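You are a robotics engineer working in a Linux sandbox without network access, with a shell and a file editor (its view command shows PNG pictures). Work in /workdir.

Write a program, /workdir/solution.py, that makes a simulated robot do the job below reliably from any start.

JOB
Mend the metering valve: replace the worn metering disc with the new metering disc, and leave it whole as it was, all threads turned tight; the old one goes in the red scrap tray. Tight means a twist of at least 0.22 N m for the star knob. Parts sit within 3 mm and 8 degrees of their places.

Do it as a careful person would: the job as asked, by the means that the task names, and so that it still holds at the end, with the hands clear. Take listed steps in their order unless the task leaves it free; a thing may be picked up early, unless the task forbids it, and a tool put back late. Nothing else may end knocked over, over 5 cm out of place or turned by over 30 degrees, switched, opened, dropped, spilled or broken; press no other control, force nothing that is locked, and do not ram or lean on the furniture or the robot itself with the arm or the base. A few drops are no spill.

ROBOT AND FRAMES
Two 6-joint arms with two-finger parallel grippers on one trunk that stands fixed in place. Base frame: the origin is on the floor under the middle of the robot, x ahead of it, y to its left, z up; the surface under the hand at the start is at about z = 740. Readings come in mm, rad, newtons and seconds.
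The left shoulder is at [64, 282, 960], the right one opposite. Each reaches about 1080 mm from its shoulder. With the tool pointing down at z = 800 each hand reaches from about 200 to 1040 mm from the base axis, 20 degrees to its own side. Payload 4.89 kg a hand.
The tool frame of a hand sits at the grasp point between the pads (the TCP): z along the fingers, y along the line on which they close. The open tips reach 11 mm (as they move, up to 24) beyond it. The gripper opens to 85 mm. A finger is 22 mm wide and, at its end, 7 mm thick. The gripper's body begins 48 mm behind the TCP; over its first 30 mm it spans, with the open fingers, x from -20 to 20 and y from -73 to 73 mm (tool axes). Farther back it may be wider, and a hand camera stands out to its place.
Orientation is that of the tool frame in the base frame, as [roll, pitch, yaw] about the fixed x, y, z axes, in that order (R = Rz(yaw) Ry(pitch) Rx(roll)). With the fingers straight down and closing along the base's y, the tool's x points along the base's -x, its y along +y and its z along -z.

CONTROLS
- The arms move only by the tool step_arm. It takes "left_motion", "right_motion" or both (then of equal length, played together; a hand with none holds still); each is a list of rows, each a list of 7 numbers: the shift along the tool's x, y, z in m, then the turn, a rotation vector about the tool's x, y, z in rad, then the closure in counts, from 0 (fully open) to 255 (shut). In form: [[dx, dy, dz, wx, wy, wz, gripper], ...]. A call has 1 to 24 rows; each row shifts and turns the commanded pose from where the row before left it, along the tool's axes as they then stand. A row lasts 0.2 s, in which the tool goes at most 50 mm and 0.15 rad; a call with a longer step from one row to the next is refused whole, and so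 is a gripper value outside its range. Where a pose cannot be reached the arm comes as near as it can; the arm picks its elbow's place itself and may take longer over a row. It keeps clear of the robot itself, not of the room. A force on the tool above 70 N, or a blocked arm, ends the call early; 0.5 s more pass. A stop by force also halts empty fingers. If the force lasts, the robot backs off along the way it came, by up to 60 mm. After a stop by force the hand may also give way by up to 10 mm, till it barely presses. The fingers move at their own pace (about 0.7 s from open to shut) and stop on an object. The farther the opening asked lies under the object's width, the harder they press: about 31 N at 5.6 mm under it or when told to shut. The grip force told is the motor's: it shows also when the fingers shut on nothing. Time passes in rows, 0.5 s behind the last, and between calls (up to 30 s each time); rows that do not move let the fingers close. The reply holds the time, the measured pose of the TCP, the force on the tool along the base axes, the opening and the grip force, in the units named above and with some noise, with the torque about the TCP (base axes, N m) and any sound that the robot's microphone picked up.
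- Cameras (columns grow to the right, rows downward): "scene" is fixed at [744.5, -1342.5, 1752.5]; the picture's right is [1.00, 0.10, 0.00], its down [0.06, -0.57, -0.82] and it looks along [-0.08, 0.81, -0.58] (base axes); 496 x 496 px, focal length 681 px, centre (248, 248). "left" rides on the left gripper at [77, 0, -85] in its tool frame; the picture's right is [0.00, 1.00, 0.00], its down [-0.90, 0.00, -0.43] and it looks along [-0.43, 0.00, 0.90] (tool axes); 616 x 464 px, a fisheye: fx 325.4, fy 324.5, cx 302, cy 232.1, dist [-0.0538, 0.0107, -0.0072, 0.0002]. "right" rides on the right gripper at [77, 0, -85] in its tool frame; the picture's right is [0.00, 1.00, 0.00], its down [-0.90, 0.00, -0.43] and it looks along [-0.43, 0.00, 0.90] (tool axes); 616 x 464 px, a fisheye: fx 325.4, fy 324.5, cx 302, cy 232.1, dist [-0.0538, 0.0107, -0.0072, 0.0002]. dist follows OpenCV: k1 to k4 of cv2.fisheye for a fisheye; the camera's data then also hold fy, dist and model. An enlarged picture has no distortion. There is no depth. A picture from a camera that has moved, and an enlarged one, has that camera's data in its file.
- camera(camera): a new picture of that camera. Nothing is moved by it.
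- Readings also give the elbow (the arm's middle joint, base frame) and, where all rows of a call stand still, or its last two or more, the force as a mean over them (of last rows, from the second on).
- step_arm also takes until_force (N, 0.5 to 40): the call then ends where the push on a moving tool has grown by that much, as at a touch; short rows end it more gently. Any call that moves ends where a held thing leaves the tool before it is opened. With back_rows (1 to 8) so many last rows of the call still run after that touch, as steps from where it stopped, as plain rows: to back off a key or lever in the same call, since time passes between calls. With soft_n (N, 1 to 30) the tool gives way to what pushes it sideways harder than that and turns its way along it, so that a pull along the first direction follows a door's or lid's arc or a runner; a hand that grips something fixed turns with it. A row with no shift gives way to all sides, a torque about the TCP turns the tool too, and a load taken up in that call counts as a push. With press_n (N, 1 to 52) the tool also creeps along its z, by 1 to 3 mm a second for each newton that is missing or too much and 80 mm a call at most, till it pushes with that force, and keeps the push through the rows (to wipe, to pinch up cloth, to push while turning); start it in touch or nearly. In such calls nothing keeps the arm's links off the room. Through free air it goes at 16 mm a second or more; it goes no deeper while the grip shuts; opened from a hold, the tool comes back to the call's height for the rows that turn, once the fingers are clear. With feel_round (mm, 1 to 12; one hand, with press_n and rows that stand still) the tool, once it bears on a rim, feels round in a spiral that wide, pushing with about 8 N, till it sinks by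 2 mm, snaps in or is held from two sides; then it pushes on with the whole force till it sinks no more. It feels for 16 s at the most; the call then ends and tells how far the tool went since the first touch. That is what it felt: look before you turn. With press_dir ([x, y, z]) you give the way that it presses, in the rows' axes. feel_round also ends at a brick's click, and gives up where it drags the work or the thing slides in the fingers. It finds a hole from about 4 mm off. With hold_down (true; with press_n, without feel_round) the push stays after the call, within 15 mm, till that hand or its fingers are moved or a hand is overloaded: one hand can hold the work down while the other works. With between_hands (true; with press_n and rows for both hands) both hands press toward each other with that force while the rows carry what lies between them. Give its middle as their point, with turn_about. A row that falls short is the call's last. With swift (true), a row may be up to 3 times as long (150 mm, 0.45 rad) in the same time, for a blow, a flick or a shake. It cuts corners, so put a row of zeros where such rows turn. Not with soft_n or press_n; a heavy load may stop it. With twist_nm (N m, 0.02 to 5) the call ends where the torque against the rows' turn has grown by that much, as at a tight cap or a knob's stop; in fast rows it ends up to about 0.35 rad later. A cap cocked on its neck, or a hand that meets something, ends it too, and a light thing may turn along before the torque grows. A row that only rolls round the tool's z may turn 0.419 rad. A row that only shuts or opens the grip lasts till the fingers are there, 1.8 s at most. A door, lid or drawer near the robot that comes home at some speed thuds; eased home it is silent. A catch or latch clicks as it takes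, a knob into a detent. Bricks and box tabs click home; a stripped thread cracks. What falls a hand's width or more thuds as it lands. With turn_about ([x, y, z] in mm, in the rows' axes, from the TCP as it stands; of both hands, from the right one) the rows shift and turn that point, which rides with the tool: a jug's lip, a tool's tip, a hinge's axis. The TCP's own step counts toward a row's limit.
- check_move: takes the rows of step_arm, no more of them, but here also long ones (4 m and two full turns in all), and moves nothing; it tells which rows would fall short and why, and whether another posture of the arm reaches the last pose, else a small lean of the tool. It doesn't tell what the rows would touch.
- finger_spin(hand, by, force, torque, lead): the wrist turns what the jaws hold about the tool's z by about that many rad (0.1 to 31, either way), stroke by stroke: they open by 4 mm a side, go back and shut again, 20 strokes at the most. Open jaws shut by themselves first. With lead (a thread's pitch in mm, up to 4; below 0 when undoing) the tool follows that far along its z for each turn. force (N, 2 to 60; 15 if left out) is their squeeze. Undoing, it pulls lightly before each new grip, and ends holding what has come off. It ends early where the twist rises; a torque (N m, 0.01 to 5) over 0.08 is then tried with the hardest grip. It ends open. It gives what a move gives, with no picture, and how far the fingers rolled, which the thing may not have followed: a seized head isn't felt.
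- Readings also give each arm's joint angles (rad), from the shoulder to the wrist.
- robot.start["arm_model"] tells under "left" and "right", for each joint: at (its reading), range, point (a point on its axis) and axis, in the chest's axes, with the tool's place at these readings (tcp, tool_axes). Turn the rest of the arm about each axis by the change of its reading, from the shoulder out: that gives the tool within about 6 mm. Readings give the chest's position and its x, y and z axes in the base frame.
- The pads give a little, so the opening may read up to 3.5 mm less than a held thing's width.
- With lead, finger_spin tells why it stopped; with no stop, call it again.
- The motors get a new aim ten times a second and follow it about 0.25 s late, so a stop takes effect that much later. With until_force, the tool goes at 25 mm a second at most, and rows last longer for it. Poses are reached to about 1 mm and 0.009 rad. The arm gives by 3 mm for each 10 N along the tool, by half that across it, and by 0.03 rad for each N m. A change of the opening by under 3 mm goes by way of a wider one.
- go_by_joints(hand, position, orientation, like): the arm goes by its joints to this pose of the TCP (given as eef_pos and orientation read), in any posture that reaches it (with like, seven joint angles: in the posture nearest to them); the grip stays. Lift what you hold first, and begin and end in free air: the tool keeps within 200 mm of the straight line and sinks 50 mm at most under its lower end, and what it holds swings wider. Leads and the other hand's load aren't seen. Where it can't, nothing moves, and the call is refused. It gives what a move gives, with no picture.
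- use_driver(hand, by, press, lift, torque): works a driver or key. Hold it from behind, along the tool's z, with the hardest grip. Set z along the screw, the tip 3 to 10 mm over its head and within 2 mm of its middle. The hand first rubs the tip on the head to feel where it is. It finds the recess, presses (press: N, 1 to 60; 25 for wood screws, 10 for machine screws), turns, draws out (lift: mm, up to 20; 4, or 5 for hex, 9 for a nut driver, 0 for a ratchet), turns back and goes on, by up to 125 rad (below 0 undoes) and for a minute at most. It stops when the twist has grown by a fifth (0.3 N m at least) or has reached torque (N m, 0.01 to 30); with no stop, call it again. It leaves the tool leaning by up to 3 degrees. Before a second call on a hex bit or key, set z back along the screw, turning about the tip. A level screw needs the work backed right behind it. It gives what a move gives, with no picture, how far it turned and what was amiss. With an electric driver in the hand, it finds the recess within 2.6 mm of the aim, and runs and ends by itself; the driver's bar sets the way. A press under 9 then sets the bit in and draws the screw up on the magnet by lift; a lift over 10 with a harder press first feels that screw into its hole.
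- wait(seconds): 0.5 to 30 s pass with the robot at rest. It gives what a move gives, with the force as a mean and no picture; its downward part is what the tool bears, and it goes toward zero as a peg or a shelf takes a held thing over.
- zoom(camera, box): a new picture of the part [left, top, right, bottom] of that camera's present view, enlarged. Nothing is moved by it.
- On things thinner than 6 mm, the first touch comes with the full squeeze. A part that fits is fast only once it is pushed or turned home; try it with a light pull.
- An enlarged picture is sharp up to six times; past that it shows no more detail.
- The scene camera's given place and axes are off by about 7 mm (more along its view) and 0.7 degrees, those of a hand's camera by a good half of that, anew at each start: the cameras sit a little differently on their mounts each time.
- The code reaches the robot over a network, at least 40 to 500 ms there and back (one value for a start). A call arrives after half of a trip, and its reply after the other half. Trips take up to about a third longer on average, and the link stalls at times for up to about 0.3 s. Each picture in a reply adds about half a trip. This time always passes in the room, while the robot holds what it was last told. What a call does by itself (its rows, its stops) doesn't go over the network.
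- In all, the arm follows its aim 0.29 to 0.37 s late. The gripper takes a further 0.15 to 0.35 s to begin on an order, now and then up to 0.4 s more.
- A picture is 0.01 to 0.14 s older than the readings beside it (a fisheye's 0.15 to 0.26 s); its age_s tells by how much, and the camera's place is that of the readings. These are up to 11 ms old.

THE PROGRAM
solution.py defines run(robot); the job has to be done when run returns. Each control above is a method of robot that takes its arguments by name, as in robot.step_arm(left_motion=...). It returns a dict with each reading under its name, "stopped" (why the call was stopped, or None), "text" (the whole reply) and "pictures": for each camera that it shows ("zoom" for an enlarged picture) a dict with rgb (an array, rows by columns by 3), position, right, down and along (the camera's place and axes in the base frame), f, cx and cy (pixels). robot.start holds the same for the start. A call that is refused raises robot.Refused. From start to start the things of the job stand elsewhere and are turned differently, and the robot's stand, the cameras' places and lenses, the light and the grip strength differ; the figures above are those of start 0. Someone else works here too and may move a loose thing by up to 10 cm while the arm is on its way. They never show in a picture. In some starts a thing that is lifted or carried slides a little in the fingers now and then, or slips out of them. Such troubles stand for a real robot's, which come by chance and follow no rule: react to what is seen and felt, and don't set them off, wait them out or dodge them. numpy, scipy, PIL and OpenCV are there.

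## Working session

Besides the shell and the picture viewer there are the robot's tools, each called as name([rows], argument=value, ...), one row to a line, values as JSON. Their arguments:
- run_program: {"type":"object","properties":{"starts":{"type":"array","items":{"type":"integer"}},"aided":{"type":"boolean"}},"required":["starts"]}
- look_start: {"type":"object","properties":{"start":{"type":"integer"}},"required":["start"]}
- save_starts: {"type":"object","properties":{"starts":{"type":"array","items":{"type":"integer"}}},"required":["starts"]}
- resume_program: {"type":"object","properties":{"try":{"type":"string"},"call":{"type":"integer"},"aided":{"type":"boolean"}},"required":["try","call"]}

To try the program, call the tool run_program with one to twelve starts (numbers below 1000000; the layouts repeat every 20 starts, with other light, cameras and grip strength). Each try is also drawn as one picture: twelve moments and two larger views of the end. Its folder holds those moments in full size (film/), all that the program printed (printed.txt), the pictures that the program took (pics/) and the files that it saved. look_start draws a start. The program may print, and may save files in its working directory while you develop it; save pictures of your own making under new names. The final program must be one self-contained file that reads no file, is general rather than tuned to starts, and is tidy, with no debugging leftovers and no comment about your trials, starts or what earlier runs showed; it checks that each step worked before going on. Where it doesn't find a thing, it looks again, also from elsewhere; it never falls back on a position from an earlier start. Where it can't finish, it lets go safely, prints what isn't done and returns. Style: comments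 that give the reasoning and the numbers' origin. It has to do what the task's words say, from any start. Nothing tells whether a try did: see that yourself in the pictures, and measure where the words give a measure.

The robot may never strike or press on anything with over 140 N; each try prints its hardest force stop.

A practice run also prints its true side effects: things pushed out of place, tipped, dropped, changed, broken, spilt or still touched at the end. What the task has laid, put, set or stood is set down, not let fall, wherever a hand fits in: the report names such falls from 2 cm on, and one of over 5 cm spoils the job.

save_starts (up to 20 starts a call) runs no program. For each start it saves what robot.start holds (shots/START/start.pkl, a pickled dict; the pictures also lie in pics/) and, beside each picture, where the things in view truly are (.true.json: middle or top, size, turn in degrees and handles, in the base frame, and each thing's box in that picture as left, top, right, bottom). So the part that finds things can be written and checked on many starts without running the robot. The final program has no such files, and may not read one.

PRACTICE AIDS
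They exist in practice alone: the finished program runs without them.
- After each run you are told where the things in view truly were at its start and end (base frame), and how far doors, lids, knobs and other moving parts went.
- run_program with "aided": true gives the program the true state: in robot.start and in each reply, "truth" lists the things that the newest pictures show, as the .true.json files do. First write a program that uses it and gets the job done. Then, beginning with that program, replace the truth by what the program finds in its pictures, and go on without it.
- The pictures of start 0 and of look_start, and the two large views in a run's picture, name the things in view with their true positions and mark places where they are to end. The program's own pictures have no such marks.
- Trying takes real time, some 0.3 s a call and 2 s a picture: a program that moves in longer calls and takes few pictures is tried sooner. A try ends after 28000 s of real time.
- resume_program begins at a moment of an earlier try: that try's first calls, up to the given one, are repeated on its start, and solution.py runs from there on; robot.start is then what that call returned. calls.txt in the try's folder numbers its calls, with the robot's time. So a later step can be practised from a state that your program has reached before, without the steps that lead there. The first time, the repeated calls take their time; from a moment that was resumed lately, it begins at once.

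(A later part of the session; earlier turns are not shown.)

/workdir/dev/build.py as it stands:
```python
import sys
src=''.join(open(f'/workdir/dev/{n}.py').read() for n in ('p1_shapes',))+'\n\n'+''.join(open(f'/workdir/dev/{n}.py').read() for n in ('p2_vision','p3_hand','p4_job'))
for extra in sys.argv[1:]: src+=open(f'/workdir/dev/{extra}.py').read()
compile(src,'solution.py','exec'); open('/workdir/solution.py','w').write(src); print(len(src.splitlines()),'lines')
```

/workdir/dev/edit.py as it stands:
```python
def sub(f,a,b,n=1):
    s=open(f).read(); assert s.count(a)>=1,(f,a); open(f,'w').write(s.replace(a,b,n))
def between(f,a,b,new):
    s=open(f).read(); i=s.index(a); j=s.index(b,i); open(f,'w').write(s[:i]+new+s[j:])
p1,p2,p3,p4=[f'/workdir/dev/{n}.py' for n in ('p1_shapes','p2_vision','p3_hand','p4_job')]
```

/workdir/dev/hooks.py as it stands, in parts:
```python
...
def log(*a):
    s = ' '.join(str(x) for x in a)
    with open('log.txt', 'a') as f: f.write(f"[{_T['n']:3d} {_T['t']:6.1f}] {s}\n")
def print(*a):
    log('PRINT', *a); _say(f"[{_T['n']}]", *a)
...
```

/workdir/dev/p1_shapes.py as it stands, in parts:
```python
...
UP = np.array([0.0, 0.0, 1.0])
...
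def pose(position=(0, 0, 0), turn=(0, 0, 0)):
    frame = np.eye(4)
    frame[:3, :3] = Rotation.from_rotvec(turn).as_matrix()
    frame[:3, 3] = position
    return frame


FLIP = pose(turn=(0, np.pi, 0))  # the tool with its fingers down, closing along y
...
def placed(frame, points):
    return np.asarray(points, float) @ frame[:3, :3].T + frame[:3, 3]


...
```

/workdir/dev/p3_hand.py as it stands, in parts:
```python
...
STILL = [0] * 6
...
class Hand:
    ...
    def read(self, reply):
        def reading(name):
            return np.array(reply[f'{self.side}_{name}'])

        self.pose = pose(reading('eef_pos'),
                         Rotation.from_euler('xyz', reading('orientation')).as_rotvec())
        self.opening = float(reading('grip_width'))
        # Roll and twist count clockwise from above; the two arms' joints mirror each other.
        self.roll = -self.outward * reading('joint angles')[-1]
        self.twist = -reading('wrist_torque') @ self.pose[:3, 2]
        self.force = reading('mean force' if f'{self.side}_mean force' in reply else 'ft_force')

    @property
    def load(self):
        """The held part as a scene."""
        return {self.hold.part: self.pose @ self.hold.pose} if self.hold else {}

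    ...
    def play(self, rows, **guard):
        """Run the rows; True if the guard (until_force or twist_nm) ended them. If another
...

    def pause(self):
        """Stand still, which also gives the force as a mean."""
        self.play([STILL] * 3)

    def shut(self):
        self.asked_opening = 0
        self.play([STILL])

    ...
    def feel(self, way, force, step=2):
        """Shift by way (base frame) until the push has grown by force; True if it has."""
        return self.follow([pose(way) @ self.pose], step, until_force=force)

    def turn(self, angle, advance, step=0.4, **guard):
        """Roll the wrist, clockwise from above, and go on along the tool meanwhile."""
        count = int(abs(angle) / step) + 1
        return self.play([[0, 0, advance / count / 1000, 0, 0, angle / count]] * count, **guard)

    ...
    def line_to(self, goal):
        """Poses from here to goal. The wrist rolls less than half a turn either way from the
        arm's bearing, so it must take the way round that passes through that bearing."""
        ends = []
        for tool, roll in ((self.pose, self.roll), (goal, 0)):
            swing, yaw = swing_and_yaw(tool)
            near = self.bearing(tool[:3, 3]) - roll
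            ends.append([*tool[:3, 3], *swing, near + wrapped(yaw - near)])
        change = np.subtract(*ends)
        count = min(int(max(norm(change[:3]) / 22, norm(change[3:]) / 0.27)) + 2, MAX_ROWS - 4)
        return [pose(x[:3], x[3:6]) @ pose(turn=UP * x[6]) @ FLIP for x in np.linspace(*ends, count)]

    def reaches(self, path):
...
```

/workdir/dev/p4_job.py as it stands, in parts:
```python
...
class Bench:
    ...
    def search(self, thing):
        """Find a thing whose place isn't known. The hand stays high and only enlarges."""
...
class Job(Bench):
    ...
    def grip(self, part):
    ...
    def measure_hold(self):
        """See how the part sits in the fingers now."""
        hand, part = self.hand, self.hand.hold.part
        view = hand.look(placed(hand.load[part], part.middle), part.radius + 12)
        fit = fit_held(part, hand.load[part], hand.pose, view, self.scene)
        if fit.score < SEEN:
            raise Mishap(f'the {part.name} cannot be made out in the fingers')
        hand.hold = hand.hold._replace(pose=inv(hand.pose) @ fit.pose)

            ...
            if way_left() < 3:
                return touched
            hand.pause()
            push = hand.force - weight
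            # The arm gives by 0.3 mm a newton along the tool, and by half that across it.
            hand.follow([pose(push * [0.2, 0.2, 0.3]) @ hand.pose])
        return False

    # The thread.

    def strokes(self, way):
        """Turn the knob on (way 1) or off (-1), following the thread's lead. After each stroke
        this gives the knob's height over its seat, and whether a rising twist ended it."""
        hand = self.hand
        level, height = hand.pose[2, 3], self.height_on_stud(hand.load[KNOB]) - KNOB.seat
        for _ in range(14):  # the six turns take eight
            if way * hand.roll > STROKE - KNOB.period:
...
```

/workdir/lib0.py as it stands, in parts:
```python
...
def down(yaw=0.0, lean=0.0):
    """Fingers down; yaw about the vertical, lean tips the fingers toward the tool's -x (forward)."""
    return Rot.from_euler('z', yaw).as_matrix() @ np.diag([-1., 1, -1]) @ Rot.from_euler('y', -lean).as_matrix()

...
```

```bash
cd /workdir && f(){ cut -c1-150 runs/018_start$1/log.txt | awk -F'[][ ]+' -v a=$2 -v b=$3 '$2>=a && $2<=b' | grep -v "fit_standing\|fit_lying\|fit_on_stud" | sed "s/{'until_force': /U/; s/ q6 [-0-9.]*//"; }; f 31 152 178; f 31 223 247 | grep -v "^\[.*\] >"; grep -h "< calibrate" runs/018_start31/log.txt runs/018_start25/log.txt
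```

```text
[153  311.9]     r 15r c255  p[600.2,78.6,892.5] w28.2 f[0.4,0.1,-0.6] tq[0.0,-0.01,0.01] 
[153  311.9] > measure_hold
[154  311.9]  fit_held fit037 new metering disc 0.95 [598.6,79.6,851.5] tilt 0.6 yaw 0.9 mid [598.4,79.5,867.5] 1.6s  | true c [600.0, 78.0, 868.0] z 
[154  311.9] < measure_hold hold [0.5,1.8,41.0] axis [0.008,0.006,-1.0] grip 28 tool tilt 0
[155  314.6]     r  4r c255  p[602.0,78.0,885.4] w28.2 f[-0.1,-0.0,-0.3] tq[-0.03,0.05,0.0] 
[156  316.2]     r  4r c255  p[602.5,77.3,879.5] w28.2 f[-0.1,-0.1,-0.4] tq[0.01,-0.01,0.01] 
[156  316.2] > slide_down
[157  319.8]     r 24r c255 U5} p[602.5,77.2,855.5] w28.2 f[0.7,1.3,1.2] tq[0.01,0.04,0.02] stopped in row 15 (right hand): th
[158  321.1]     r  3r c255  p[602.5,77.2,855.5] w28.2 f[0.1,0.0,0.3] tq[0.01,0.02,0.0] 
[159  322.5]     r  3r c255  p[602.5,77.2,855.5] w28.2 f[0.0,0.1,0.3] tq[-0.01,-0.04,0.04] 
[160  323.7]     r 22r c255 U5} p[602.5,77.2,855.5] w28.2 f[0.0,-0.7,1.2] tq[-0.01,-0.01,-0.02] stopped in row 3 (right hand):
[161  325.1]     r  3r c255  p[602.5,77.2,855.5] w28.2 f[0.1,0.3,0.5] tq[0.06,-0.03,0.02] 
[162  326.4]     r  3r c255  p[602.5,77.2,855.5] w28.2 f[-0.0,0.1,0.6] tq[0.01,0.01,0.0] 
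[163  327.7]     r 22r c255 U5} p[603.0,77.4,855.5] w28.2 f[0.5,-0.1,-0.3] tq[0.02,0.0,0.01] stopped in row 3 (right hand): th
[164  329.0]     r  3r c255  p[603.0,77.4,855.5] w28.2 f[-0.0,0.0,0.1] tq[-0.01,-0.04,-0.01] 
[165  330.4]     r  3r c255  p[603.0,77.4,855.5] w28.2 f[-0.1,0.3,0.3] tq[-0.02,0.01,-0.02] 
[166  331.6]     r 22r c255 U5} p[603.0,77.4,855.5] w28.2 f[-0.1,-0.1,1.0] tq[-0.01,-0.01,0.01] stopped in row 3 (right hand):
[167  333.0]     r  3r c255  p[603.0,77.4,855.5] w28.2 f[0.0,0.2,0.4] tq[-0.01,0.0,0.02] 
[168  334.3]     r  3r c255  p[603.0,77.4,855.5] w28.2 f[-0.3,-0.0,0.2] tq[0.0,0.0,-0.04] 
[169  335.6]     r 22r c255 U5} p[602.9,77.5,855.4] w28.2 f[-0.4,-0.5,0.2] tq[0.01,-0.01,0.0] stopped in row 4 (right hand): t
[170  336.9]     r  3r c255  p[602.9,77.5,855.5] w28.2 f[-0.0,0.7,0.0] tq[0.03,-0.01,-0.04] 
[171  338.3]     r  3r c255  p[602.9,77.5,855.5] w28.2 f[-0.3,0.5,0.1] tq[0.04,0.0,-0.07] 
[171  338.3] < slide_down False part at [0.1,-0.7,75.2]
[172  340.4]     r  7r c255  p[602.9,77.2,892.2] w28.2 f[-0.3,0.0,-0.1] tq[0.0,0.0,-0.04] 
[172  340.4] > measure_hold
[173  340.4]  fit_held fit038 new metering disc 0.97 [601.2,77.8,850.9] tilt 0.4 yaw -2.4 mid [601.1,77.9,866.9] 2.5s  | true c [602.0, 77.0, 868.0] z
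[173  340.4] < measure_hold hold [0.4,1.6,41.3] axis [0.007,0.007,-1.0] grip 28 tool tilt 1
[174  343.1]     r  4r c255  p[602.5,78.4,884.9] w28.2 f[0.2,0.1,-0.4] tq[-0.03,0.01,-0.01] 
[175  344.7]     r  4r c255  p[602.8,77.3,879.5] w28.2 f[0.1,0.1,-0.7] tq[-0.02,0.01,0.0] 
[175  344.7] > slide_down
[176  350.2]     r 24r c255 U5} p[601.7,78.1,832.1] w28.2 f[0.7,-0.2,-0.6] tq[0.0,-0.03,0.03] 
[177  353.0]     r 10r c255 U5} p[601.6,77.7,816.6] w28.2 f[0.2,0.0,1.0] tq[0.0,-0.07,-0.01] stopped in row 10 (right hand): t
[177  353.0] < slide_down True part at [-0.5,0.4,35.9]
[177  353.0] > let_go
[178  355.7]     r  8r c128  p[601.4,77.7,864.1] w43.0 f[-0.3,-0.3,0.1] tq[0.01,-0.01,0.01] 
[178  355.7] > get_clear
[178  355.7] > find new metering disc
[224  434.1]     r 14r c255  p[600.8,79.1,878.3] w40.3 f[0.2,0.1,-0.6] tq[0.02,-0.02,-0.03] 
[225  434.1]  fit_held fit046 star knob 0.95 [597.2,77.7,852.5] tilt 2.2 yaw -14.6 mid [597.5,78.1,863.0] 0.4s  | true c [600.0, 79.0, 862.0] z [851.0
[225  434.1] < measure_hold hold [3.5,1.6,25.7] axis [-0.04,0.004,-0.999] grip 39 tool tilt 0
[226  436.6]     r  5r c255  p[603.6,79.3,870.0] w40.3 f[-0.0,-0.0,-0.2] tq[0.01,0.0,-0.02] 
[227  438.2]     r  4r c255  p[603.5,79.1,863.7] w40.3 f[-0.1,0.2,-0.4] tq[0.0,-0.02,0.0] 
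[228  439.6]     r  9r c255 U5} p[603.4,79.2,862.2] w40.3 f[0.2,0.3,1.2] tq[-0.03,-0.02,0.03] stopped in row 4 (right hand): t
[229  441.0]     r  3r c255  p[603.4,79.1,862.2] w40.3 f[-0.2,-0.0,0.3] tq[-0.02,0.02,-0.01] 
[230  442.3]     r  3r c255  p[603.4,79.2,862.2] w40.3 f[-0.0,0.0,0.1] tq[-0.03,0.02,0.05] 
[231  443.6]     r  9r c255 U5} p[603.4,79.2,862.2] w40.3 f[-1.0,-0.2,1.9] tq[-0.02,0.03,0.0] stopped in row 4 (right hand): t
[232  445.0]     r  3r c255  p[603.4,79.1,862.2] w40.3 f[0.2,0.0,0.4] tq[0.0,0.02,-0.01] 
[233  446.3]     r  3r c255  p[603.4,79.1,862.2] w40.3 f[0.3,0.1,0.3] tq[-0.03,0.03,0.0] 
[234  447.6]     r  9r c255 U5} p[603.4,79.2,862.2] w40.3 f[0.2,0.6,1.4] tq[0.03,0.03,-0.01] stopped in row 4 (right hand): th
[235  449.0]     r  3r c255  p[603.4,79.1,862.2] w40.3 f[0.1,0.2,0.2] tq[-0.02,-0.02,0.01] 
[236  450.3]     r  3r c255  p[603.4,79.1,862.2] w40.3 f[0.1,0.3,0.4] tq[0.0,-0.01,0.0] 
[237  451.6]     r  9r c255 U5} p[603.4,79.1,862.2] w40.3 f[0.6,-0.2,0.3] tq[0.02,0.03,-0.02] stopped in row 4 (right hand): t
[238  453.0]     r  3r c255  p[603.3,79.1,862.2] w40.3 f[-0.2,0.0,0.4] tq[0.0,-0.02,0.01] 
[239  454.3]     r  3r c255  p[603.4,79.1,862.2] w40.3 f[-0.1,-0.2,-0.0] tq[0.01,-0.02,0.0] 
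[240  455.6]     r  9r c255 U5} p[603.4,79.1,862.2] w40.3 f[0.8,0.4,0.1] tq[-0.02,0.02,-0.02] stopped in row 4 (right hand): t
[241  457.0]     r  3r c255  p[603.3,79.1,862.2] w40.3 f[0.2,-0.2,0.3] tq[0.0,-0.02,0.01] 
[242  458.3]     r  3r c255  p[603.3,79.1,862.2] w40.3 f[-0.2,-0.2,0.2] tq[-0.02,-0.01,-0.02] 
[242  458.3] < slide_down False part at [-0.2,0.0,97.0]
[243  459.9]     r  4r c255  p[603.4,79.1,876.8] w40.3 f[-0.2,-0.3,-0.1] tq[0.0,-0.02,0.02] 
[244  459.9]  fit_held fit047 star knob 0.94 [600.8,78.9,850.5] tilt 0.4 yaw -14.5 mid [600.8,78.8,861.0] 0.4s  | true c [603.0, 79.0, 860.0] z [849.0
[244  459.9] < measure_hold hold [3.0,1.6,26.2] axis [-0.033,0.004,-0.999] grip 39 tool tilt 2
[245  462.2]     r  4r c255  p[602.5,79.0,870.5] w40.3 f[0.0,-0.0,-0.4] tq[0.01,0.01,-0.01] 
[246  463.7]     r  4r c255  p[603.6,78.2,864.2] w40.3 f[0.1,-0.0,-0.2] tq[0.02,0.03,-0.01] 
[247  465.2]     r 10r c255 U5} p[603.8,78.2,862.2] w40.3 f[-0.4,-0.6,1.4] tq[-0.03,0.0,0.01] stopped in row 5 (right hand): t
[ 25   47.0] < calibrate right mount [-3.5,-2.2,0.9] [0.01,0.39,-0.38] valve [600.4,78.6,739.4] tilt 0.0 yaw 45.4
[ 25   45.6] < calibrate left mount [-0.5,2.1,5.5] [-0.48,-0.31,0.62] valve [479.8,29.7,740.9] tilt 0.0 yaw -0.2
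```

```bash
cd /workdir && python - <<'EOF'
import re,glob
for f in sorted(glob.glob('runs/018_start*/log.txt')):
    out=[];L=open(f).read().split('\n');hold=''
    for l in L:
        n=int(l[1:4]) if l[:1]=='[' else 0
        if '< grip hold' in l: g=re.search(r'hold (\S+)',l)[1]
        if '< measure_hold' in l: hold=re.search(r'hold (\S+)',l)[1]
        if '> slide_down' in l: n0=n
        if '< slide_down' in l: out.append(f"{hold}{'T' if 'True' in l else 'F'}{n-n0}")
    print(f[9:16],*out)
EOF
cp solution.py tmp/sol018.py
cat > solution.py <<'EOF'
import numpy as np
def run(robot):
    s=robot.start; print(s['right_eef_pos'])
    r=robot.step_arm(right_motion=[[0,0,0,0,0,0,255]]*2,press_n=8,feel_round=4)
    print(r['text'])
    r=robot.step_arm(right_motion=[[0,0,0,0,0,0,255]]*3)
    print(r['t'],r['right_eef_pos'],r['right_ft_force'],r['right_orientation'])
EOF
```

```text
start20 holdT10 holdF2 holdF15 holdT2 holdT1
start21 holdT2 holdT1 holdF15 holdT1
start22 holdT2 holdF15 holdT2 holdT4
start23 holdT7 holdT2 holdT4
start24 holdT4 holdT1 holdT4
start25 holdT4 holdT4 holdF15 holdT1
start26 holdT4 holdT7 holdT1
start27 holdT2 holdT4 holdT1
start28 holdT4 holdT13 holdT1
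start29 holdT2 holdT2 holdT7
start30 holdT2 holdT1 holdF15 holdF15 holdT1
start31 holdF15 holdT2 holdT2 holdF15 holdF15 holdT7
```

resume_program(try="018_start31", call=228, aided=true)

```text
start 31: the program ran to its end; ended at 449 s after 2 calls; force stops 0; side effects: mv knob is still touched; picture: runs/019_start31/film.png
truly, at the start (base frame, mm): new metering disc middle [585.0, 250.0, 756.0], turned 130.0 degrees; valve cover middle [606.0, 83.0, 804.0], turned -45.0 degrees; star knob middle [601.0, 78.0, 827.0], turned -45.0 degrees; scrap top [749.0, 1.0, 744.0], turned -16.0 degrees; valve leaflet middle [771.0, 299.0, 873.0], turned -51.0 degrees
truly, at the end (base frame, mm): new metering disc middle [601.0, 77.0, 792.0], turned 136.0 degrees; valve cover middle [606.0, 83.0, 804.0], turned -45.0 degrees; star knob middle [601.0, 78.0, 835.0], turned 45.0 degrees; worn metering disc middle [749.0, 2.0, 760.0], turned -45.0 degrees; scrap top [749.0, 1.0, 744.0], turned -16.0 degrees; red scrap tray middle [749.0, 1.0, 751.0], turned -16.0 degrees; valve leaflet middle [771.0, 299.0, 873.0], turned -51.0 degrees; door lever middle [573.0, 801.0, 1021.0], turned to -0.0 degrees (shut 0.0, open 40.0)
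truly, parts that move: door lever turns from 0 (shut) to 40 (open) degrees: -0 at the start, -0 to -0 on the way, -0 at the end
[603.6, 79.3, 862.3]
t: 447.4
left_eef_pos: [399.9, 549.9, 1089.3]
left_orientation: [3.141, 0.0, -3.142]
left_ft_force: [0.2, 0.8, 0.2]
left_mean force: [0.0, 0.01, -0.02]
left_wrist_torque: [0.0, 0.01, 0.01]
left_grip_width: 85.3
left_gripper_force: 0.0
left_joint angles: [-0.742, -0.368, 0.0, 2.002, 1.634, 1.571, -0.742]
left_elbow: [-47.9, 312.2, 1355.5]
right_eef_pos: [601.0, 77.7, 851.6]
right_orientation: [3.141, 0.042, -2.353]
right_ft_force: [0.0, 0.5, 1.3]
right_mean force: [0.02, -0.12, 6.65]
right_wrist_torque: [-0.02, 0.01, 0.0]
right_grip_width: 40.0
right_gripper_force: 43.9
right_joint angles: [0.557, 0.698, 0.0, 1.396, 2.135, 1.56, -0.232]
right_elbow: [287.5, -269.7, 1287.4]
right joints allow a turn about the tool's z of: [3.142, -2.793]
the right tool went since the first touch: [-2.4, -1.5, -10.7]
chest position: [-0.1, -0.0, 960.0]
chest axes: [[1.0, 0.0, 0.0], [0.0, 1.0, 0.0], [0.0, 0.0, 1.0]]
stopped in row 2 (right hand): it sank and bears again, or is held from two sides; the commanded pose is now the measured one
448.7 [601.0, 77.7, 851.6] [-0.2, -0.1, 0.9] [3.142, 0.04, -2.353]
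```

```bash
cd /workdir && python - <<'EOF'
import re,glob
for f in sorted(glob.glob('runs/018_start*/log.txt')):
    out=[];L=open(f).read().split('\n');hold=''
    for l in L:
        n=int(l[1:4]) if l[:1]=='[' else 0
        if '< grip hold' in l: g=re.search(r'hold \[(\S+)\]',l)[1]
        if '< measure_hold' in l: hold=re.search(r'hold \[(\S+)\]',l)[1]
        if '> slide_down' in l: n0=n
        if '< slide_down' in l:
            z=re.search(r'at \[(\S+)\]',l)[1].split(',')[2]
            out.append(f"[{g.rsplit(',',1)[0]}>{hold.rsplit(',',1)[0]} {'T' if 'True' in l else 'F@'+z}]")
    print(f[14:16],*out)
EOF
f(){ cut -c1-150 runs/018_start$1/log.txt | awk -F'[][ ]+' -v a=$2 -v b=$3 '$2>=a && $2<=b' | sed "s/{'until_force': /U/; s/ q6 [-0-9.]*//"; }; n=$(grep "< slide_down False" runs/018_start20/log.txt | head -1 | cut -c2-4); f 20 $((n-6)) $((n+4))
```

```text
20 [1.6,-1.6>2.1,1.1 T] [-0.1,0.3>-0.8,1.0 F@51.7] [-0.1,0.3>-0.9,0.9 F@55.7] [-0.1,0.3>-1.1,0.6 T] [-0.6,-0.0>-0.8,0.8 T]
21 [-0.6,-0.2>-0.5,0.9 T] [1.1,-0.5>1.7,1.0 T] [-0.2,-0.4>0.4,0.9 F@95.6] [-0.2,-0.4>0.1,0.8 T]
22 [-0.5,-0.3>-0.0,-0.1 T] [1.1,0.2>1.0,-0.2 F@59.7] [1.1,0.2>-0.9,0.3 T] [2.2,0.8>2.8,-0.1 T]
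23 [-0.0,0.1>-0.4,0.9 T] [0.0,-0.9>-0.3,1.4 T] [0.1,0.6>0.0,1.4 T]
24 [-0.7,1.0>-0.9,-0.1 T] [-1.6,-0.6>-2.2,0.2 T] [-0.5,0.7>-0.6,0.8 T]
25 [-0.3,0.8>-0.7,0.3 T] [-2.9,1.2>-3.3,-0.0 T] [-1.6,-1.4>-1.5,0.0 F@95.4] [-1.6,-1.4>-1.9,0.1 T]
26 [0.1,-1.0>0.0,0.5 T] [1.1,0.8>-0.0,0.3 T] [-1.2,1.5>-1.4,0.3 T]
27 [0.6,-0.1>1.2,-0.0 T] [0.3,-0.0>1.0,0.0 T] [-1.0,-0.3>-0.4,-0.1 T]
28 [-0.8,-1.9>-1.0,-0.7 T] [1.0,-1.2>0.7,-0.5 T] [0.3,0.3>0.2,-0.6 T]
29 [0.5,-0.4>1.2,-2.0 T] [-0.3,-1.1>-0.1,-1.7 T] [0.8,0.5>1.1,-1.5 T]
30 [1.2,1.7>0.8,0.5 T] [0.5,1.6>-0.2,0.4 T] [0.4,0.2>0.5,0.8 F@94.8] [0.4,0.2>0.2,1.0 F@95.0] [0.4,0.2>0.3,1.0 T]
31 [0.1,0.0>0.5,1.8 F@75.2] [0.1,0.0>0.4,1.6 T] [0.6,0.6>0.9,1.7 T] [0.2,0.1>3.5,1.6 F@97.0] [0.2,0.1>3.0,1.6 F@96.8] [0.2,0.1>2.1,1.6 T]
[203  441.4]     r 14r c255  p[601.9,7.1,882.1] w43.8 f[0.3,0.4,-1.7] tq[0.04,0.0,0.0] 
[203  441.4] > measure_hold
[204  441.4]  fit_held fit051 valve cover 0.90 [601.8,8.2,851.0] tilt 0.2 yaw 44.4 mid [601.8,8.2,863.5] 4.0s  | true c [608.0, 13.0, 864.0] z [851.0,
[204  441.4] < measure_hold hold [-0.8,1.0,31.1] axis [0.003,-0.001,-1.0] grip 44 tool tilt 0
[205  444.9]     r  4r c255  p[599.2,6.7,875.7] w43.8 f[-0.0,0.2,-1.5] tq[0.01,-0.03,-0.01] 
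[206  446.6]     r  4r c255  p[600.7,4.9,869.1] w43.8 f[0.0,-0.1,-1.4] tq[0.03,-0.03,-0.01] 
[206  446.6] > slide_down
[207  452.3]     r 24r c255 U5} p[600.1,6.1,823.9] w43.8 f[1.4,0.2,-1.8] tq[0.04,-0.01,0.01] 
[208  453.6]     r  2r c255 U5} p[600.4,5.9,822.6] w43.8 f[-0.9,2.6,1.4] tq[0.0,-0.01,0.04] 
[208  453.6] < slide_down False part at [-0.2,0.2,51.7]
[209  456.6]     r 10r c255  p[601.6,5.3,879.0] w43.8 f[0.0,-0.1,-1.7] tq[0.02,0.02,-0.01] 
[209  456.6] > measure_hold
[210  456.6]  fit_held fit052 valve cover 0.88 [601.6,6.6,848.0] tilt 0.3 yaw 44.8 mid [601.6,6.6,860.5] 2.8s  | true c [607.0, 11.0, 861.0] z [848.0,
[210  456.6] < measure_hold hold [-0.9,0.9,31.0] axis [0.003,-0.002,-1.0] grip 44 tool tilt 0
[211  459.9]     r  3r c255  p[599.6,6.8,875.7] w43.8 f[-0.2,-0.0,-1.5] tq[-0.02,0.04,-0.03] 
[212  461.6]     r  4r c255  p[600.1,5.6,870.2] w43.8 f[0.1,0.2,-1.6] tq[-0.05,0.02,-0.03] 
[212  461.6] > slide_down
```

```bash
cd /workdir && python - <<'EOF'
exec(open('dev/edit.py').read())
sub(p3,'''    def turn(self, angle, advance, step=0.4, **guard):''','''    def feel_round(self):
        """Press down lightly and circle, as wide as a stud's radius, until the part sinks."""
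        self.play([STILL] * 2, press_n=8, feel_round=4, press_dir=(-UP @ self.pose[:3, :3]).tolist())

    def turn(self, angle, advance, step=0.4, **guard):''')
sub(p3,'''        self.play([STILL] * 2, press_n=8, feel_round=4, press_dir=(-UP @ self.pose[:3, :3]).tolist())
''','''        down = -UP @ self.pose[:3, :3]
        self.play([STILL] * 2, press_n=8, feel_round=4, press_dir=down.tolist())
''')
between(p3,'''    def pause(self):''','''    def shut(self):''','')
sub(p3,'''        self.force = reading('mean force' if f'{self.side}_mean force' in reply else 'ft_force')
''','')
sub(p3,'''        return [pose(x[:3], x[3:6]) @ pose(turn=UP * x[6]) @ FLIP for x in np.linspace(*ends, count)]''','''        return [pose(x[:3], x[3:6]) @ pose(turn=UP * x[6]) @ FLIP
                for x in np.linspace(*ends, count)]''')
between(p4,'''        hand.hold = hand.hold._replace(pose=inv(hand.pose) @ fit.pose)''','''    # The thread.''','''        # Between the pads it can only be in the middle, whatever the picture says.
        held = inv(hand.pose) @ fit.pose
        held[1, 3] -= placed(held, hand.hold.grip.centre)[1]
        hand.hold = hand.hold._replace(pose=held)

    def slide_down(self, depth):
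        """Lower the part by feel; True once at that depth. The bores have about 1 mm of play, so
        it may come to rest on the stud's top, on its shoulder and on the guide pin."""
        hand, part = self.hand, self.hand.hold.part

        def way_left():
            return hand.load[part][2, 3] - self.table - depth

        for _ in range(4):
            hand.feel(-UP * (way_left() + 4), 5)
            if way_left() >= 3:
                hand.feel_round()
            if way_left() < 3:
                return True
        return False

''')
EOF
grep -n "pause\|\.force" dev/p*.py dev/hooks.py dev/drops.py; python dev/build.py hooks
```

```text
1582 lines
```

run_program(starts=[31,30,32,33,34,35,36,37,38,39], aided=true)

```text
start 31: the program ran to its end; ended at 537 s after 266 calls; force stops 0; side effects: none; picture: runs/020_start31/film.png
truly, at the start (base frame, mm): new metering disc middle [585.0, 250.0, 756.0], turned 130.0 degrees; valve cover middle [606.0, 83.0, 804.0], turned -45.0 degrees; star knob middle [601.0, 78.0, 827.0], turned -45.0 degrees; scrap top [749.0, 1.0, 744.0], turned -16.0 degrees; valve leaflet middle [771.0, 299.0, 873.0], turned -51.0 degrees
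truly, at the end (base frame, mm): new metering disc middle [601.0, 78.0, 792.0], turned 136.0 degrees; valve cover middle [606.0, 83.0, 804.0], turned -45.0 degrees; star knob middle [601.0, 78.0, 827.0], turned -47.0 degrees; worn metering disc middle [748.0, 0.0, 760.0], turned -45.0 degrees; scrap top [749.0, 1.0, 744.0], turned -16.0 degrees; door lever middle [573.0, 801.0, 1021.0], turned to -0.0 degrees (shut 0.0, open 40.0)
truly, parts that move: door lever turns from 0 (shut) to 40 (open) degrees: -0 at the start, -0 to -0 on the way, -0 at the end
[264] The new disc is in, the valve is closed and the worn disc is in the scrap tray.
calls 266 sim 537s real 561s

start 30: the program ran to its end; ended at 558 s after 260 calls; force stops 0; side effects: none; picture: runs/020_start30/film.png
truly, at the start (base frame, mm): new metering disc middle [613.0, 182.0, 756.0], turned 111.0 degrees; valve cover middle [488.0, 30.0, 804.0], turned -90.0 degrees; star knob middle [480.0, 30.0, 827.0], turned -90.0 degrees; scrap top [400.0, -172.0, 744.0], turned -94.0 degrees; valve leaflet middle [694.0, -100.0, 873.0], turned -93.0 degrees; red scrap tray middle [400.0, -172.0, 751.0], turned -94.0 degrees; address label middle [531.0, -460.0, 815.0], turned -90.0 degrees; label feeder middle [576.0, -460.0, 777.0], turned -90.0 degrees
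truly, at the end (base frame, mm): new metering disc middle [480.0, 30.0, 792.0], turned 92.0 degrees; valve cover middle [487.0, 30.0, 804.0], turned -90.0 degrees; star knob middle [480.0, 30.0, 827.0], turned -24.0 degrees; worn metering disc middle [402.0, -171.0, 760.0], turned -90.0 degrees; scrap top [400.0, -172.0, 744.0], turned -94.0 degrees; address label middle [531.0, -460.0, 815.0], turned -90.0 degrees; brown mailer left inner wall middle [390.0, -561.0, 741.0], turned to 0.0 degrees (shut 90.0, open 0.0); brown mailer left wall top middle [390.0, -595.0, 741.0], turned to 0.0 degrees (shut 90.0, open 0.0); brown mailer left outer wall middle [390.0, -630.0, 741.0], turned to -0.0 degrees (shut 90.0, open 0.0); brown mailer left back ear middle [477.0, -640.0, 741.0], turned to 0.0 degrees (shut 90.0, open 0.0); label feeder middle [576.0, -460.0, 777.0], turned -90.0 degrees; brown mailer left front ear middle [303.0, -640.0, 741.0], turned to -0.0 degrees (shut 90.0, open 0.0); brown mailer left lid wing middle [565.0, -650.0, 741.0], turned to 0.0 degrees (shut 90.0, open 0.0); brown mailer middle [390.0, -750.0, 741.0], turned -90.0 degrees; brown mailer back wall middle [478.0, -750.0, 741.0], turned to -0.0 degrees (shut 90.0, open 0.0); brown mailer front wall middle [302.0, -750.0, 741.0], turned to 0.0 degrees (shut 90.0, open 0.0)
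truly, parts that move: brown mailer left inner wall turns from 90 (shut) to 0 (open) degrees: 0 at the start, 0 to 0 on the way, 0 at the end; brown mailer left wall top turns from 90 (shut) to 0 (open) degrees: 0 at the start, 0 to 0 on the way, 0 at the end; brown mailer left outer wall turns from 90 (shut) to 0 (open) degrees: -0 at the start, -0 to -0 on the way, -0 at the end; brown mailer left back ear turns from 90 (shut) to 0 (open) degrees: 0 at the start, 0 to 0 on the way, 0 at the end; brown mailer left front ear turns from 90 (shut) to 0 (open) degrees: -0 at the start, -0 to -0 on the way, -0 at the end; brown mailer left lid wing turns from 90 (shut) to 0 (open) degrees: 0 at the start, 0 to 0 on the way, 0 at the end; brown mailer back wall turns from 90 (shut) to 0 (open) degrees: -0 at the start, -0 to -0 on the way, -0 at the end; brown mailer front wall turns from 90 (shut) to 0 (open) degrees: 0 at the start, 0 to 0 on the way, 0 at the end
[258] The new disc is in, the valve is closed and the worn disc is in the scrap tray.
calls 260 sim 558s real 567s

start 32: the program ran to its end; ended at 731 s after 314 calls; force stops 0; side effects: none; picture: runs/020_start32/film.png
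truly, at the start (base frame, mm): new metering disc middle [494.0, 83.0, 756.0], turned -30.0 degrees; valve cover middle [642.0, 118.0, 804.0], turned -45.0 degrees; star knob middle [636.0, 113.0, 827.0], turned -45.0 degrees; scrap top [824.0, 10.0, 744.0], turned -82.0 degrees; valve leaflet middle [701.0, 329.0, 873.0], turned -42.0 degrees
truly, at the end (base frame, mm): new metering disc middle [636.0, 113.0, 792.0], turned -44.0 degrees; valve cover middle [642.0, 119.0, 804.0], turned -45.0 degrees; star knob middle [636.0, 113.0, 827.0], turned 18.0 degrees; worn metering disc middle [825.0, 11.0, 760.0], turned -45.0 degrees; scrap top [824.0, 10.0, 744.0], turned -82.0 degrees; door lever middle [609.0, 837.0, 1021.0], turned to -0.0 degrees (shut 0.0, open 40.0)
truly, parts that move: door lever turns from 0 (shut) to 40 (open) degrees: -0 at the start, -0 to -0 on the way, -0 at the end; brown mailer left inner wall turns from 90 (shut) to 0 (open) degrees: 0 at the start, 0 to 0 on the way, 0 at the end; brown mailer left wall top turns from 90 (shut) to 0 (open) degrees: 0 at the start, 0 to 0 on the way, 0 at the end
[207] The star knob slipped out of the fingers; trying again.
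[312] The new disc is in, the valve is closed and the worn disc is in the scrap tray.
calls 314 sim 731s real 666s

start 33: the program ran to its end; ended at 644 s after 266 calls; force stops 0; side effects: none; picture: runs/020_start33/film.png
truly, at the start (base frame, mm): new metering disc middle [450.0, 170.0, 756.0], turned -132.0 degrees; valve cover middle [606.0, 83.0, 804.0], turned -45.0 degrees; star knob middle [601.0, 78.0, 827.0], turned -45.0 degrees; scrap top [750.0, -58.0, 744.0], turned -73.0 degrees; red scrap tray middle [750.0, -58.0, 751.0], turned -73.0 degrees; valve leaflet middle [753.0, 260.0, 873.0], turned -52.0 degrees; address label middle [983.0, -233.0, 815.0], turned -45.0 degrees
truly, at the end (base frame, mm): new metering disc middle [601.0, 78.0, 792.0], turned -134.0 degrees; valve cover middle [606.0, 83.0, 804.0], turned -45.0 degrees; star knob middle [601.0, 78.0, 827.0], turned -44.0 degrees; worn metering disc middle [749.0, -57.0, 760.0], turned -45.0 degrees; scrap top [750.0, -58.0, 744.0], turned -73.0 degrees; door lever middle [573.0, 801.0, 1021.0], turned to -0.0 degrees (shut 0.0, open 40.0)
truly, parts that move: door lever turns from 0 (shut) to 40 (open) degrees: -0 at the start, -0 to -0 on the way, -0 at the end; brown mailer left inner wall turns from 90 (shut) to 0 (open) degrees: 0 at the start, 0 to 0 on the way, 0 at the end; brown mailer left wall top turns from 90 (shut) to 0 (open) degrees: 0 at the start, 0 to 0 on the way, 0 at the end
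[264] The new disc is in, the valve is closed and the worn disc is in the scrap tray.
calls 266 sim 644s real 581s

start 34: the program ran to its end; ended at 610 s after 260 calls; force stops 0; side effects: none; picture: runs/020_start34/film.png
truly, at the start (base frame, mm): new metering disc middle [395.0, 186.0, 756.0], turned -56.0 degrees; valve cover middle [438.0, -20.0, 804.0], turned -90.0 degrees; star knob middle [430.0, -20.0, 827.0], turned -90.0 degrees; scrap top [348.0, -210.0, 744.0], turned -123.0 degrees; valve leaflet middle [631.0, -60.0, 873.0], turned -92.0 degrees; address label middle [481.0, -510.0, 815.0], turned -90.0 degrees; door lever middle [922.0, 511.0, 1021.0], turned to -0.0 degrees (shut 0.0, open 40.0); label feeder middle [526.0, -510.0, 777.0], turned -90.0 degrees; red scrap tray middle [348.0, -210.0, 751.0], turned -123.0 degrees
truly, at the end (base frame, mm): new metering disc middle [430.0, -20.0, 792.0], turned -44.0 degrees; valve cover middle [438.0, -20.0, 804.0], turned -89.0 degrees; star knob middle [430.0, -20.0, 827.0], turned -23.0 degrees; worn metering disc middle [350.0, -211.0, 760.0], turned -90.0 degrees; scrap top [348.0, -210.0, 744.0], turned -123.0 degrees; address label middle [481.0, -510.0, 815.0], turned -90.0 degrees; label feeder middle [526.0, -510.0, 777.0], turned -90.0 degrees; brown mailer left inner wall middle [340.0, -611.0, 741.0], turned to 0.0 degrees (shut 90.0, open 0.0); brown mailer left wall top middle [340.0, -645.0, 741.0], turned to 0.0 degrees (shut 90.0, open 0.0); brown mailer left outer wall middle [340.0, -680.0, 741.0], turned to -0.0 degrees (shut 90.0, open 0.0); brown mailer left back ear middle [427.0, -690.0, 741.0], turned to 0.0 degrees (shut 90.0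, open 0.0); brown mailer left lid wing middle [515.0, -700.0, 741.0], turned to 0.0 degrees (shut 90.0, open 0.0); brown mailer left front ear middle [253.0, -690.0, 741.0], turned to -0.0 degrees (shut 90.0, open 0.0); brown mailer back wall middle [428.0, -800.0, 741.0], turned to -0.0 degrees (shut 90.0, open 0.0); brown mailer middle [340.0, -800.0, 741.0], turned -90.0 degrees; brown mailer lid middle [514.0, -800.0, 741.0], turned to -0.0 degrees (shut 90.0, open 0.0)
truly, parts that move: door lever turns from 0 (shut) to 40 (open) degrees: -0 at the start, -0 to -0 on the way, -0 at the end; brown mailer left inner wall turns from 90 (shut) to 0 (open) degrees: 0 at the start, 0 to 0 on the way, 0 at the end; brown mailer left wall top turns from 90 (shut) to 0 (open) degrees: 0 at the start, 0 to 0 on the way, 0 at the end; brown mailer left back ear turns from 90 (shut) to 0 (open) degrees: 0 at the start, 0 to 0 on the way, 0 at the end; brown mailer left lid wing turns from 90 (shut) to 0 (open) degrees: 0 at the start, 0 to 0 on the way, 0 at the end; brown mailer back wall turns from 90 (shut) to 0 (open) degrees: -0 at the start, -0 to -0 on the way, -0 at the end; brown mailer lid turns from 90 (shut) to 0 (open) degrees: -0 at the start, -0 to -0 on the way, -0 at the end; brown mailer left outer wall turns from 90 (shut) to 0 (open) degrees: -0 at the start, -0 to -0 on the way, -0 at the end
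[258] The new disc is in, the valve is closed and the worn disc is in the scrap tray.
calls 260 sim 610s real 558s

start 35: the program ran to its end; ended at 622 s after 294 calls; force stops 0; side effects: none; picture: runs/020_start35/film.png
truly, at the start (base frame, mm): new metering disc middle [444.0, 210.0, 756.0], turned 41.0 degrees; valve cover middle [438.0, -20.0, 804.0], turned -90.0 degrees; star knob middle [430.0, -20.0, 827.0], turned -90.0 degrees; scrap top [394.0, -203.0, 744.0], turned -66.0 degrees; valve leaflet middle [624.0, -5.0, 873.0], turned -88.0 degrees; address label middle [481.0, -510.0, 815.0], turned -90.0 degrees; label feeder middle [526.0, -510.0, 777.0], turned -90.0 degrees; red scrap tray middle [394.0, -203.0, 751.0], turned -66.0 degrees
truly, at the end (base frame, mm): new metering disc middle [430.0, -20.0, 792.0], turned 47.0 degrees; valve cover middle [438.0, -20.0, 804.0], turned -90.0 degrees; star knob middle [430.0, -20.0, 827.0], turned -29.0 degrees; worn metering disc middle [395.0, -203.0, 760.0], turned -89.0 degrees; scrap top [394.0, -203.0, 744.0], turned -66.0 degrees; address label middle [481.0, -510.0, 815.0], turned -90.0 degrees; label feeder middle [526.0, -510.0, 777.0], turned -90.0 degrees; brown mailer left inner wall middle [340.0, -611.0, 741.0], turned to 0.0 degrees (shut 90.0, open 0.0); brown mailer left wall top middle [340.0, -645.0, 741.0], turned to 0.0 degrees (shut 90.0, open 0.0); brown mailer left back ear middle [427.0, -690.0, 741.0], turned to 0.0 degrees (shut 90.0, open 0.0); brown mailer left outer wall middle [340.0, -680.0, 741.0], turned to -0.0 degrees (shut 90.0, open 0.0); brown mailer left lid wing middle [515.0, -700.0, 741.0], turned to 0.0 degrees (shut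 90.0, open 0.0); brown mailer left front ear middle [253.0, -690.0, 741.0], turned to -0.0 degrees (shut 90.0, open 0.0); brown mailer back wall middle [428.0, -800.0, 741.0], turned to -0.0 degrees (shut 90.0, open 0.0); brown mailer middle [340.0, -800.0, 741.0], turned -90.0 degrees; brown mailer lid middle [514.0, -800.0, 741.0], turned to -0.0 degrees (shut 90.0, open 0.0)
truly, parts that move: brown mailer left inner wall turns from 90 (shut) to 0 (open) degrees: 0 at the start, 0 to 0 on the way, 0 at the end; brown mailer left wall top turns from 90 (shut) to 0 (open) degrees: 0 at the start, 0 to 0 on the way, 0 at the end; brown mailer left back ear turns from 90 (shut) to 0 (open) degrees: 0 at the start, 0 to 0 on the way, 0 at the end; brown mailer left outer wall turns from 90 (shut) to 0 (open) degrees: -0 at the start, -0 to -0 on the way, -0 at the end; brown mailer left lid wing turns from 90 (shut) to 0 (open) degrees: 0 at the start, 0 to 0 on the way, 0 at the end; brown mailer left front ear turns from 90 (shut) to 0 (open) degrees: -0 at the start, -0 to -0 on the way, -0 at the end; brown mailer back wall turns from 90 (shut) to 0 (open) degrees: -0 at the start, -0 to -0 on the way, -0 at the end; brown mailer lid turns from 90 (shut) to 0 (open) degrees: -0 at the start, -0 to -0 on the way, -0 at the end
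[152] The new metering disc slipped out of the fingers; trying again.
[166] The new metering disc is no longer where it was; trying again.
[292] The new disc is in, the valve is closed and the worn disc is in the scrap tray.
calls 294 sim 622s real 586s

start 36: the program ran to its end; ended at 523 s after 260 calls; force stops 0; side effects: none; picture: runs/020_start36/film.png
truly, at the start (base frame, mm): new metering disc middle [310.0, 180.0, 756.0], turned -62.0 degrees; valve cover middle [438.0, -20.0, 804.0], turned -90.0 degrees; star knob middle [430.0, -20.0, 827.0], turned -90.0 degrees; scrap top [369.0, -221.0, 744.0], turned -93.0 degrees; address label middle [481.0, -510.0, 815.0], turned -90.0 degrees; label feeder middle [526.0, -510.0, 777.0], turned -90.0 degrees; red scrap tray middle [369.0, -221.0, 751.0], turned -93.0 degrees; valve leaflet middle [737.0, 30.0, 873.0], turned -85.0 degrees
truly, at the end (base frame, mm): new metering disc middle [430.0, -20.0, 792.0], turned -47.0 degrees; valve cover middle [437.0, -20.0, 804.0], turned -89.0 degrees; star knob middle [430.0, -20.0, 827.0], turned 36.0 degrees; worn metering disc middle [366.0, -223.0, 760.0], turned -90.0 degrees; scrap top [369.0, -221.0, 744.0], turned -93.0 degrees; address label middle [481.0, -510.0, 815.0], turned -90.0 degrees; label feeder middle [526.0, -510.0, 777.0], turned -90.0 degrees; brown mailer left inner wall middle [340.0, -611.0, 741.0], turned to 0.0 degrees (shut 90.0, open 0.0); brown mailer left wall top middle [340.0, -645.0, 741.0], turned to 0.0 degrees (shut 90.0, open 0.0); brown mailer left back ear middle [427.0, -690.0, 741.0], turned to 0.0 degrees (shut 90.0, open 0.0); brown mailer left outer wall middle [340.0, -680.0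, 741.0], turned to -0.0 degrees (shut 90.0, open 0.0); brown mailer left lid wing middle [515.0, -700.0, 741.0], turned to 0.0 degrees (shut 90.0, open 0.0); brown mailer left front ear middle [253.0, -690.0, 741.0], turned to -0.0 degrees (shut 90.0, open 0.0); brown mailer back wall middle [428.0, -800.0, 741.0], turned to -0.0 degrees (shut 90.0, open 0.0); brown mailer middle [340.0, -800.0, 741.0], turned -90.0 degrees; brown mailer lid middle [514.0, -800.0, 741.0], turned to -0.0 degrees (shut 90.0, open 0.0)
truly, parts that move: brown mailer left inner wall turns from 90 (shut) to 0 (open) degrees: 0 at the start, 0 to 0 on the way, 0 at the end; brown mailer left wall top turns from 90 (shut) to 0 (open) degrees: 0 at the start, 0 to 0 on the way, 0 at the end; brown mailer left back ear turns from 90 (shut) to 0 (open) degrees: 0 at the start, 0 to 0 on the way, 0 at the end; brown mailer left outer wall turns from 90 (shut) to 0 (open) degrees: -0 at the start, -0 to -0 on the way, -0 at the end; brown mailer left lid wing turns from 90 (shut) to 0 (open) degrees: 0 at the start, 0 to 0 on the way, 0 at the end; brown mailer left front ear turns from 90 (shut) to 0 (open) degrees: -0 at the start, -0 to -0 on the way, -0 at the end; brown mailer back wall turns from 90 (shut) to 0 (open) degrees: -0 at the start, -0 to -0 on the way, -0 at the end; brown mailer lid turns from 90 (shut) to 0 (open) degrees: -0 at the start, -0 to -0 on the way, -0 at the end
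[258] The new disc is in, the valve is closed and the worn disc is in the scrap tray.
calls 260 sim 523s real 510s

start 37: the program ran to its end; ended at 570 s after 280 calls; force stops 0; side effects: none; picture: runs/020_start37/film.png
truly, at the start (base frame, mm): new metering disc middle [468.0, 162.0, 756.0], turned 13.0 degrees; valve cover middle [438.0, -20.0, 804.0], turned -90.0 degrees; star knob middle [430.0, -20.0, 827.0], turned -90.0 degrees; scrap top [462.0, -192.0, 744.0], turned -75.0 degrees; valve leaflet middle [669.0, -20.0, 873.0], turned -89.0 degrees; address label middle [481.0, -510.0, 815.0], turned -90.0 degrees; label feeder middle [526.0, -510.0, 777.0], turned -90.0 degrees; red scrap tray middle [462.0, -192.0, 751.0], turned -75.0 degrees
truly, at the end (base frame, mm): new metering disc middle [430.0, -20.0, 792.0], turned 0.0 degrees; valve cover middle [438.0, -20.0, 804.0], turned -90.0 degrees; star knob middle [430.0, -20.0, 827.0], turned 36.0 degrees; worn metering disc middle [462.0, -192.0, 760.0], turned -90.0 degrees; scrap top [462.0, -192.0, 744.0], turned -75.0 degrees; address label middle [481.0, -510.0, 815.0], turned -90.0 degrees; label feeder middle [526.0, -510.0, 777.0], turned -90.0 degrees; brown mailer left inner wall middle [340.0, -611.0, 741.0], turned to 0.0 degrees (shut 90.0, open 0.0); brown mailer left wall top middle [340.0, -645.0, 741.0], turned to 0.0 degrees (shut 90.0, open 0.0); brown mailer left back ear middle [427.0, -690.0, 741.0], turned to 0.0 degrees (shut 90.0, open 0.0); brown mailer left outer wall middle [340.0, -680.0, 741.0], turned to -0.0 degrees (shut 90.0, open 0.0); brown mailer left lid wing middle [515.0, -700.0, 741.0], turned to 0.0 degrees (shut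 90.0, open 0.0); brown mailer left front ear middle [254.0, -690.0, 741.0], turned to -0.0 degrees (shut 90.0, open 0.0); brown mailer back wall middle [428.0, -800.0, 741.0], turned to -0.0 degrees (shut 90.0, open 0.0); brown mailer middle [340.0, -800.0, 741.0], turned -90.0 degrees; brown mailer lid middle [515.0, -800.0, 741.0], turned to -0.0 degrees (shut 90.0, open 0.0)
truly, parts that move: brown mailer left inner wall turns from 90 (shut) to 0 (open) degrees: 0 at the start, 0 to 0 on the way, 0 at the end; brown mailer left wall top turns from 90 (shut) to 0 (open) degrees: 0 at the start, 0 to 0 on the way, 0 at the end; brown mailer left back ear turns from 90 (shut) to 0 (open) degrees: 0 at the start, 0 to 0 on the way, 0 at the end; brown mailer left outer wall turns from 90 (shut) to 0 (open) degrees: -0 at the start, -0 to -0 on the way, -0 at the end; brown mailer left lid wing turns from 90 (shut) to 0 (open) degrees: 0 at the start, 0 to 0 on the way, 0 at the end; brown mailer left front ear turns from 90 (shut) to 0 (open) degrees: -0 at the start, -0 to -0 on the way, -0 at the end; brown mailer back wall turns from 90 (shut) to 0 (open) degrees: -0 at the start, -0 to -0 on the way, -0 at the end; brown mailer lid turns from 90 (shut) to 0 (open) degrees: -0 at the start, -0 to -0 on the way, -0 at the end
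[180] The valve cover slipped out of the fingers; trying again.
[278] The new disc is in, the valve is closed and the worn disc is in the scrap tray.
calls 280 sim 570s real 552s

start 38: the program ran to its end; ended at 572 s after 280 calls; force stops 0; side effects: none; picture: runs/020_start38/film.png
truly, at the start (base frame, mm): new metering disc middle [464.0, 216.0, 756.0], turned 21.0 degrees; valve cover middle [438.0, -20.0, 804.0], turned -90.0 degrees; star knob middle [430.0, -20.0, 827.0], turned -90.0 degrees; scrap top [424.0, -221.0, 744.0], turned -86.0 degrees; address label middle [481.0, -510.0, 815.0], turned -90.0 degrees; label feeder middle [526.0, -510.0, 777.0], turned -90.0 degrees; valve leaflet middle [729.0, -20.0, 873.0], turned -100.0 degrees; red scrap tray middle [424.0, -221.0, 751.0], turned -86.0 degrees
truly, at the end (base frame, mm): new metering disc middle [430.0, -20.0, 792.0], turned -2.0 degrees; valve cover middle [437.0, -20.0, 804.0], turned -90.0 degrees; star knob middle [430.0, -20.0, 827.0], turned -30.0 degrees; worn metering disc middle [423.0, -221.0, 760.0], turned -90.0 degrees; scrap top [424.0, -221.0, 744.0], turned -86.0 degrees; address label middle [481.0, -510.0, 815.0], turned -90.0 degrees; label feeder middle [526.0, -510.0, 777.0], turned -90.0 degrees; brown mailer left inner wall middle [340.0, -611.0, 741.0], turned to 0.0 degrees (shut 90.0, open 0.0); brown mailer left wall top middle [340.0, -645.0, 741.0], turned to 0.0 degrees (shut 90.0, open 0.0); brown mailer left back ear middle [427.0, -690.0, 741.0], turned to 0.0 degrees (shut 90.0, open 0.0); brown mailer left outer wall middle [340.0, -680.0, 741.0], turned to -0.0 degrees (shut 90.0, open 0.0); brown mailer left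 lid wing middle [515.0, -700.0, 741.0], turned to 0.0 degrees (shut 90.0, open 0.0); brown mailer left front ear middle [253.0, -690.0, 741.0], turned to -0.0 degrees (shut 90.0, open 0.0); brown mailer back wall middle [428.0, -800.0, 741.0], turned to -0.0 degrees (shut 90.0, open 0.0); brown mailer middle [340.0, -800.0, 741.0], turned -90.0 degrees; brown mailer lid middle [514.0, -800.0, 741.0], turned to -0.0 degrees (shut 90.0, open 0.0)
truly, parts that move: brown mailer left inner wall turns from 90 (shut) to 0 (open) degrees: 0 at the start, 0 to 0 on the way, 0 at the end; brown mailer left wall top turns from 90 (shut) to 0 (open) degrees: 0 at the start, 0 to 0 on the way, 0 at the end; brown mailer left back ear turns from 90 (shut) to 0 (open) degrees: 0 at the start, 0 to 0 on the way, 0 at the end; brown mailer left outer wall turns from 90 (shut) to 0 (open) degrees: -0 at the start, -0 to -0 on the way, -0 at the end; brown mailer left lid wing turns from 90 (shut) to 0 (open) degrees: 0 at the start, 0 to 0 on the way, 0 at the end; brown mailer left front ear turns from 90 (shut) to 0 (open) degrees: -0 at the start, -0 to -0 on the way, -0 at the end; brown mailer back wall turns from 90 (shut) to 0 (open) degrees: -0 at the start, -0 to -0 on the way, -0 at the end; brown mailer lid turns from 90 (shut) to 0 (open) degrees: -0 at the start, -0 to -0 on the way, -0 at the end
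[200] The star knob is no longer where it was; trying again.
[278] The new disc is in, the valve is closed and the worn disc is in the scrap tray.
calls 280 sim 572s real 590s

start 39: the program ran to its end; ended at 586 s after 284 calls; force stops 0; side effects: none; picture: runs/020_start39/film.png
truly, at the start (base frame, mm): new metering disc middle [426.0, 194.0, 756.0], turned -117.0 degrees; valve cover middle [606.0, 12.0, 804.0], turned -45.0 degrees; star knob middle [601.0, 7.0, 827.0], turned -45.0 degrees; scrap top [743.0, -101.0, 744.0], turned -52.0 degrees; valve leaflet middle [777.0, 176.0, 873.0], turned -48.0 degrees; red scrap tray middle [743.0, -101.0, 751.0], turned -52.0 degrees; address label middle [983.0, -304.0, 815.0], turned -45.0 degrees; label feeder middle [1015.0, -272.0, 777.0], turned -45.0 degrees
truly, at the end (base frame, mm): new metering disc middle [601.0, 7.0, 792.0], turned -133.0 degrees; valve cover middle [606.0, 12.0, 804.0], turned -45.0 degrees; star knob middle [601.0, 7.0, 827.0], turned -46.0 degrees; worn metering disc middle [742.0, -102.0, 760.0], turned -45.0 degrees; scrap top [743.0, -101.0, 744.0], turned -52.0 degrees; door middle [369.0, 935.0, 999.0], turned to 0.0 degrees (shut 0.0, open 100.0)
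truly, parts that move: door turns from 0 (shut) to 100 (open) degrees: 0 at the start, 0 to 0 on the way, 0 at the end; door lever turns from 0 (shut) to 40 (open) degrees: -0 at the start, -0 to -0 on the way, -0 at the end; brown mailer left inner wall turns from 90 (shut) to 0 (open) degrees: 0 at the start, 0 to 0 on the way, 0 at the end
[95] The valve cover slipped out of the fingers; trying again.
[282] The new disc is in, the valve is closed and the worn disc is in the scrap tray.
calls 284 sim 586s real 582s
```

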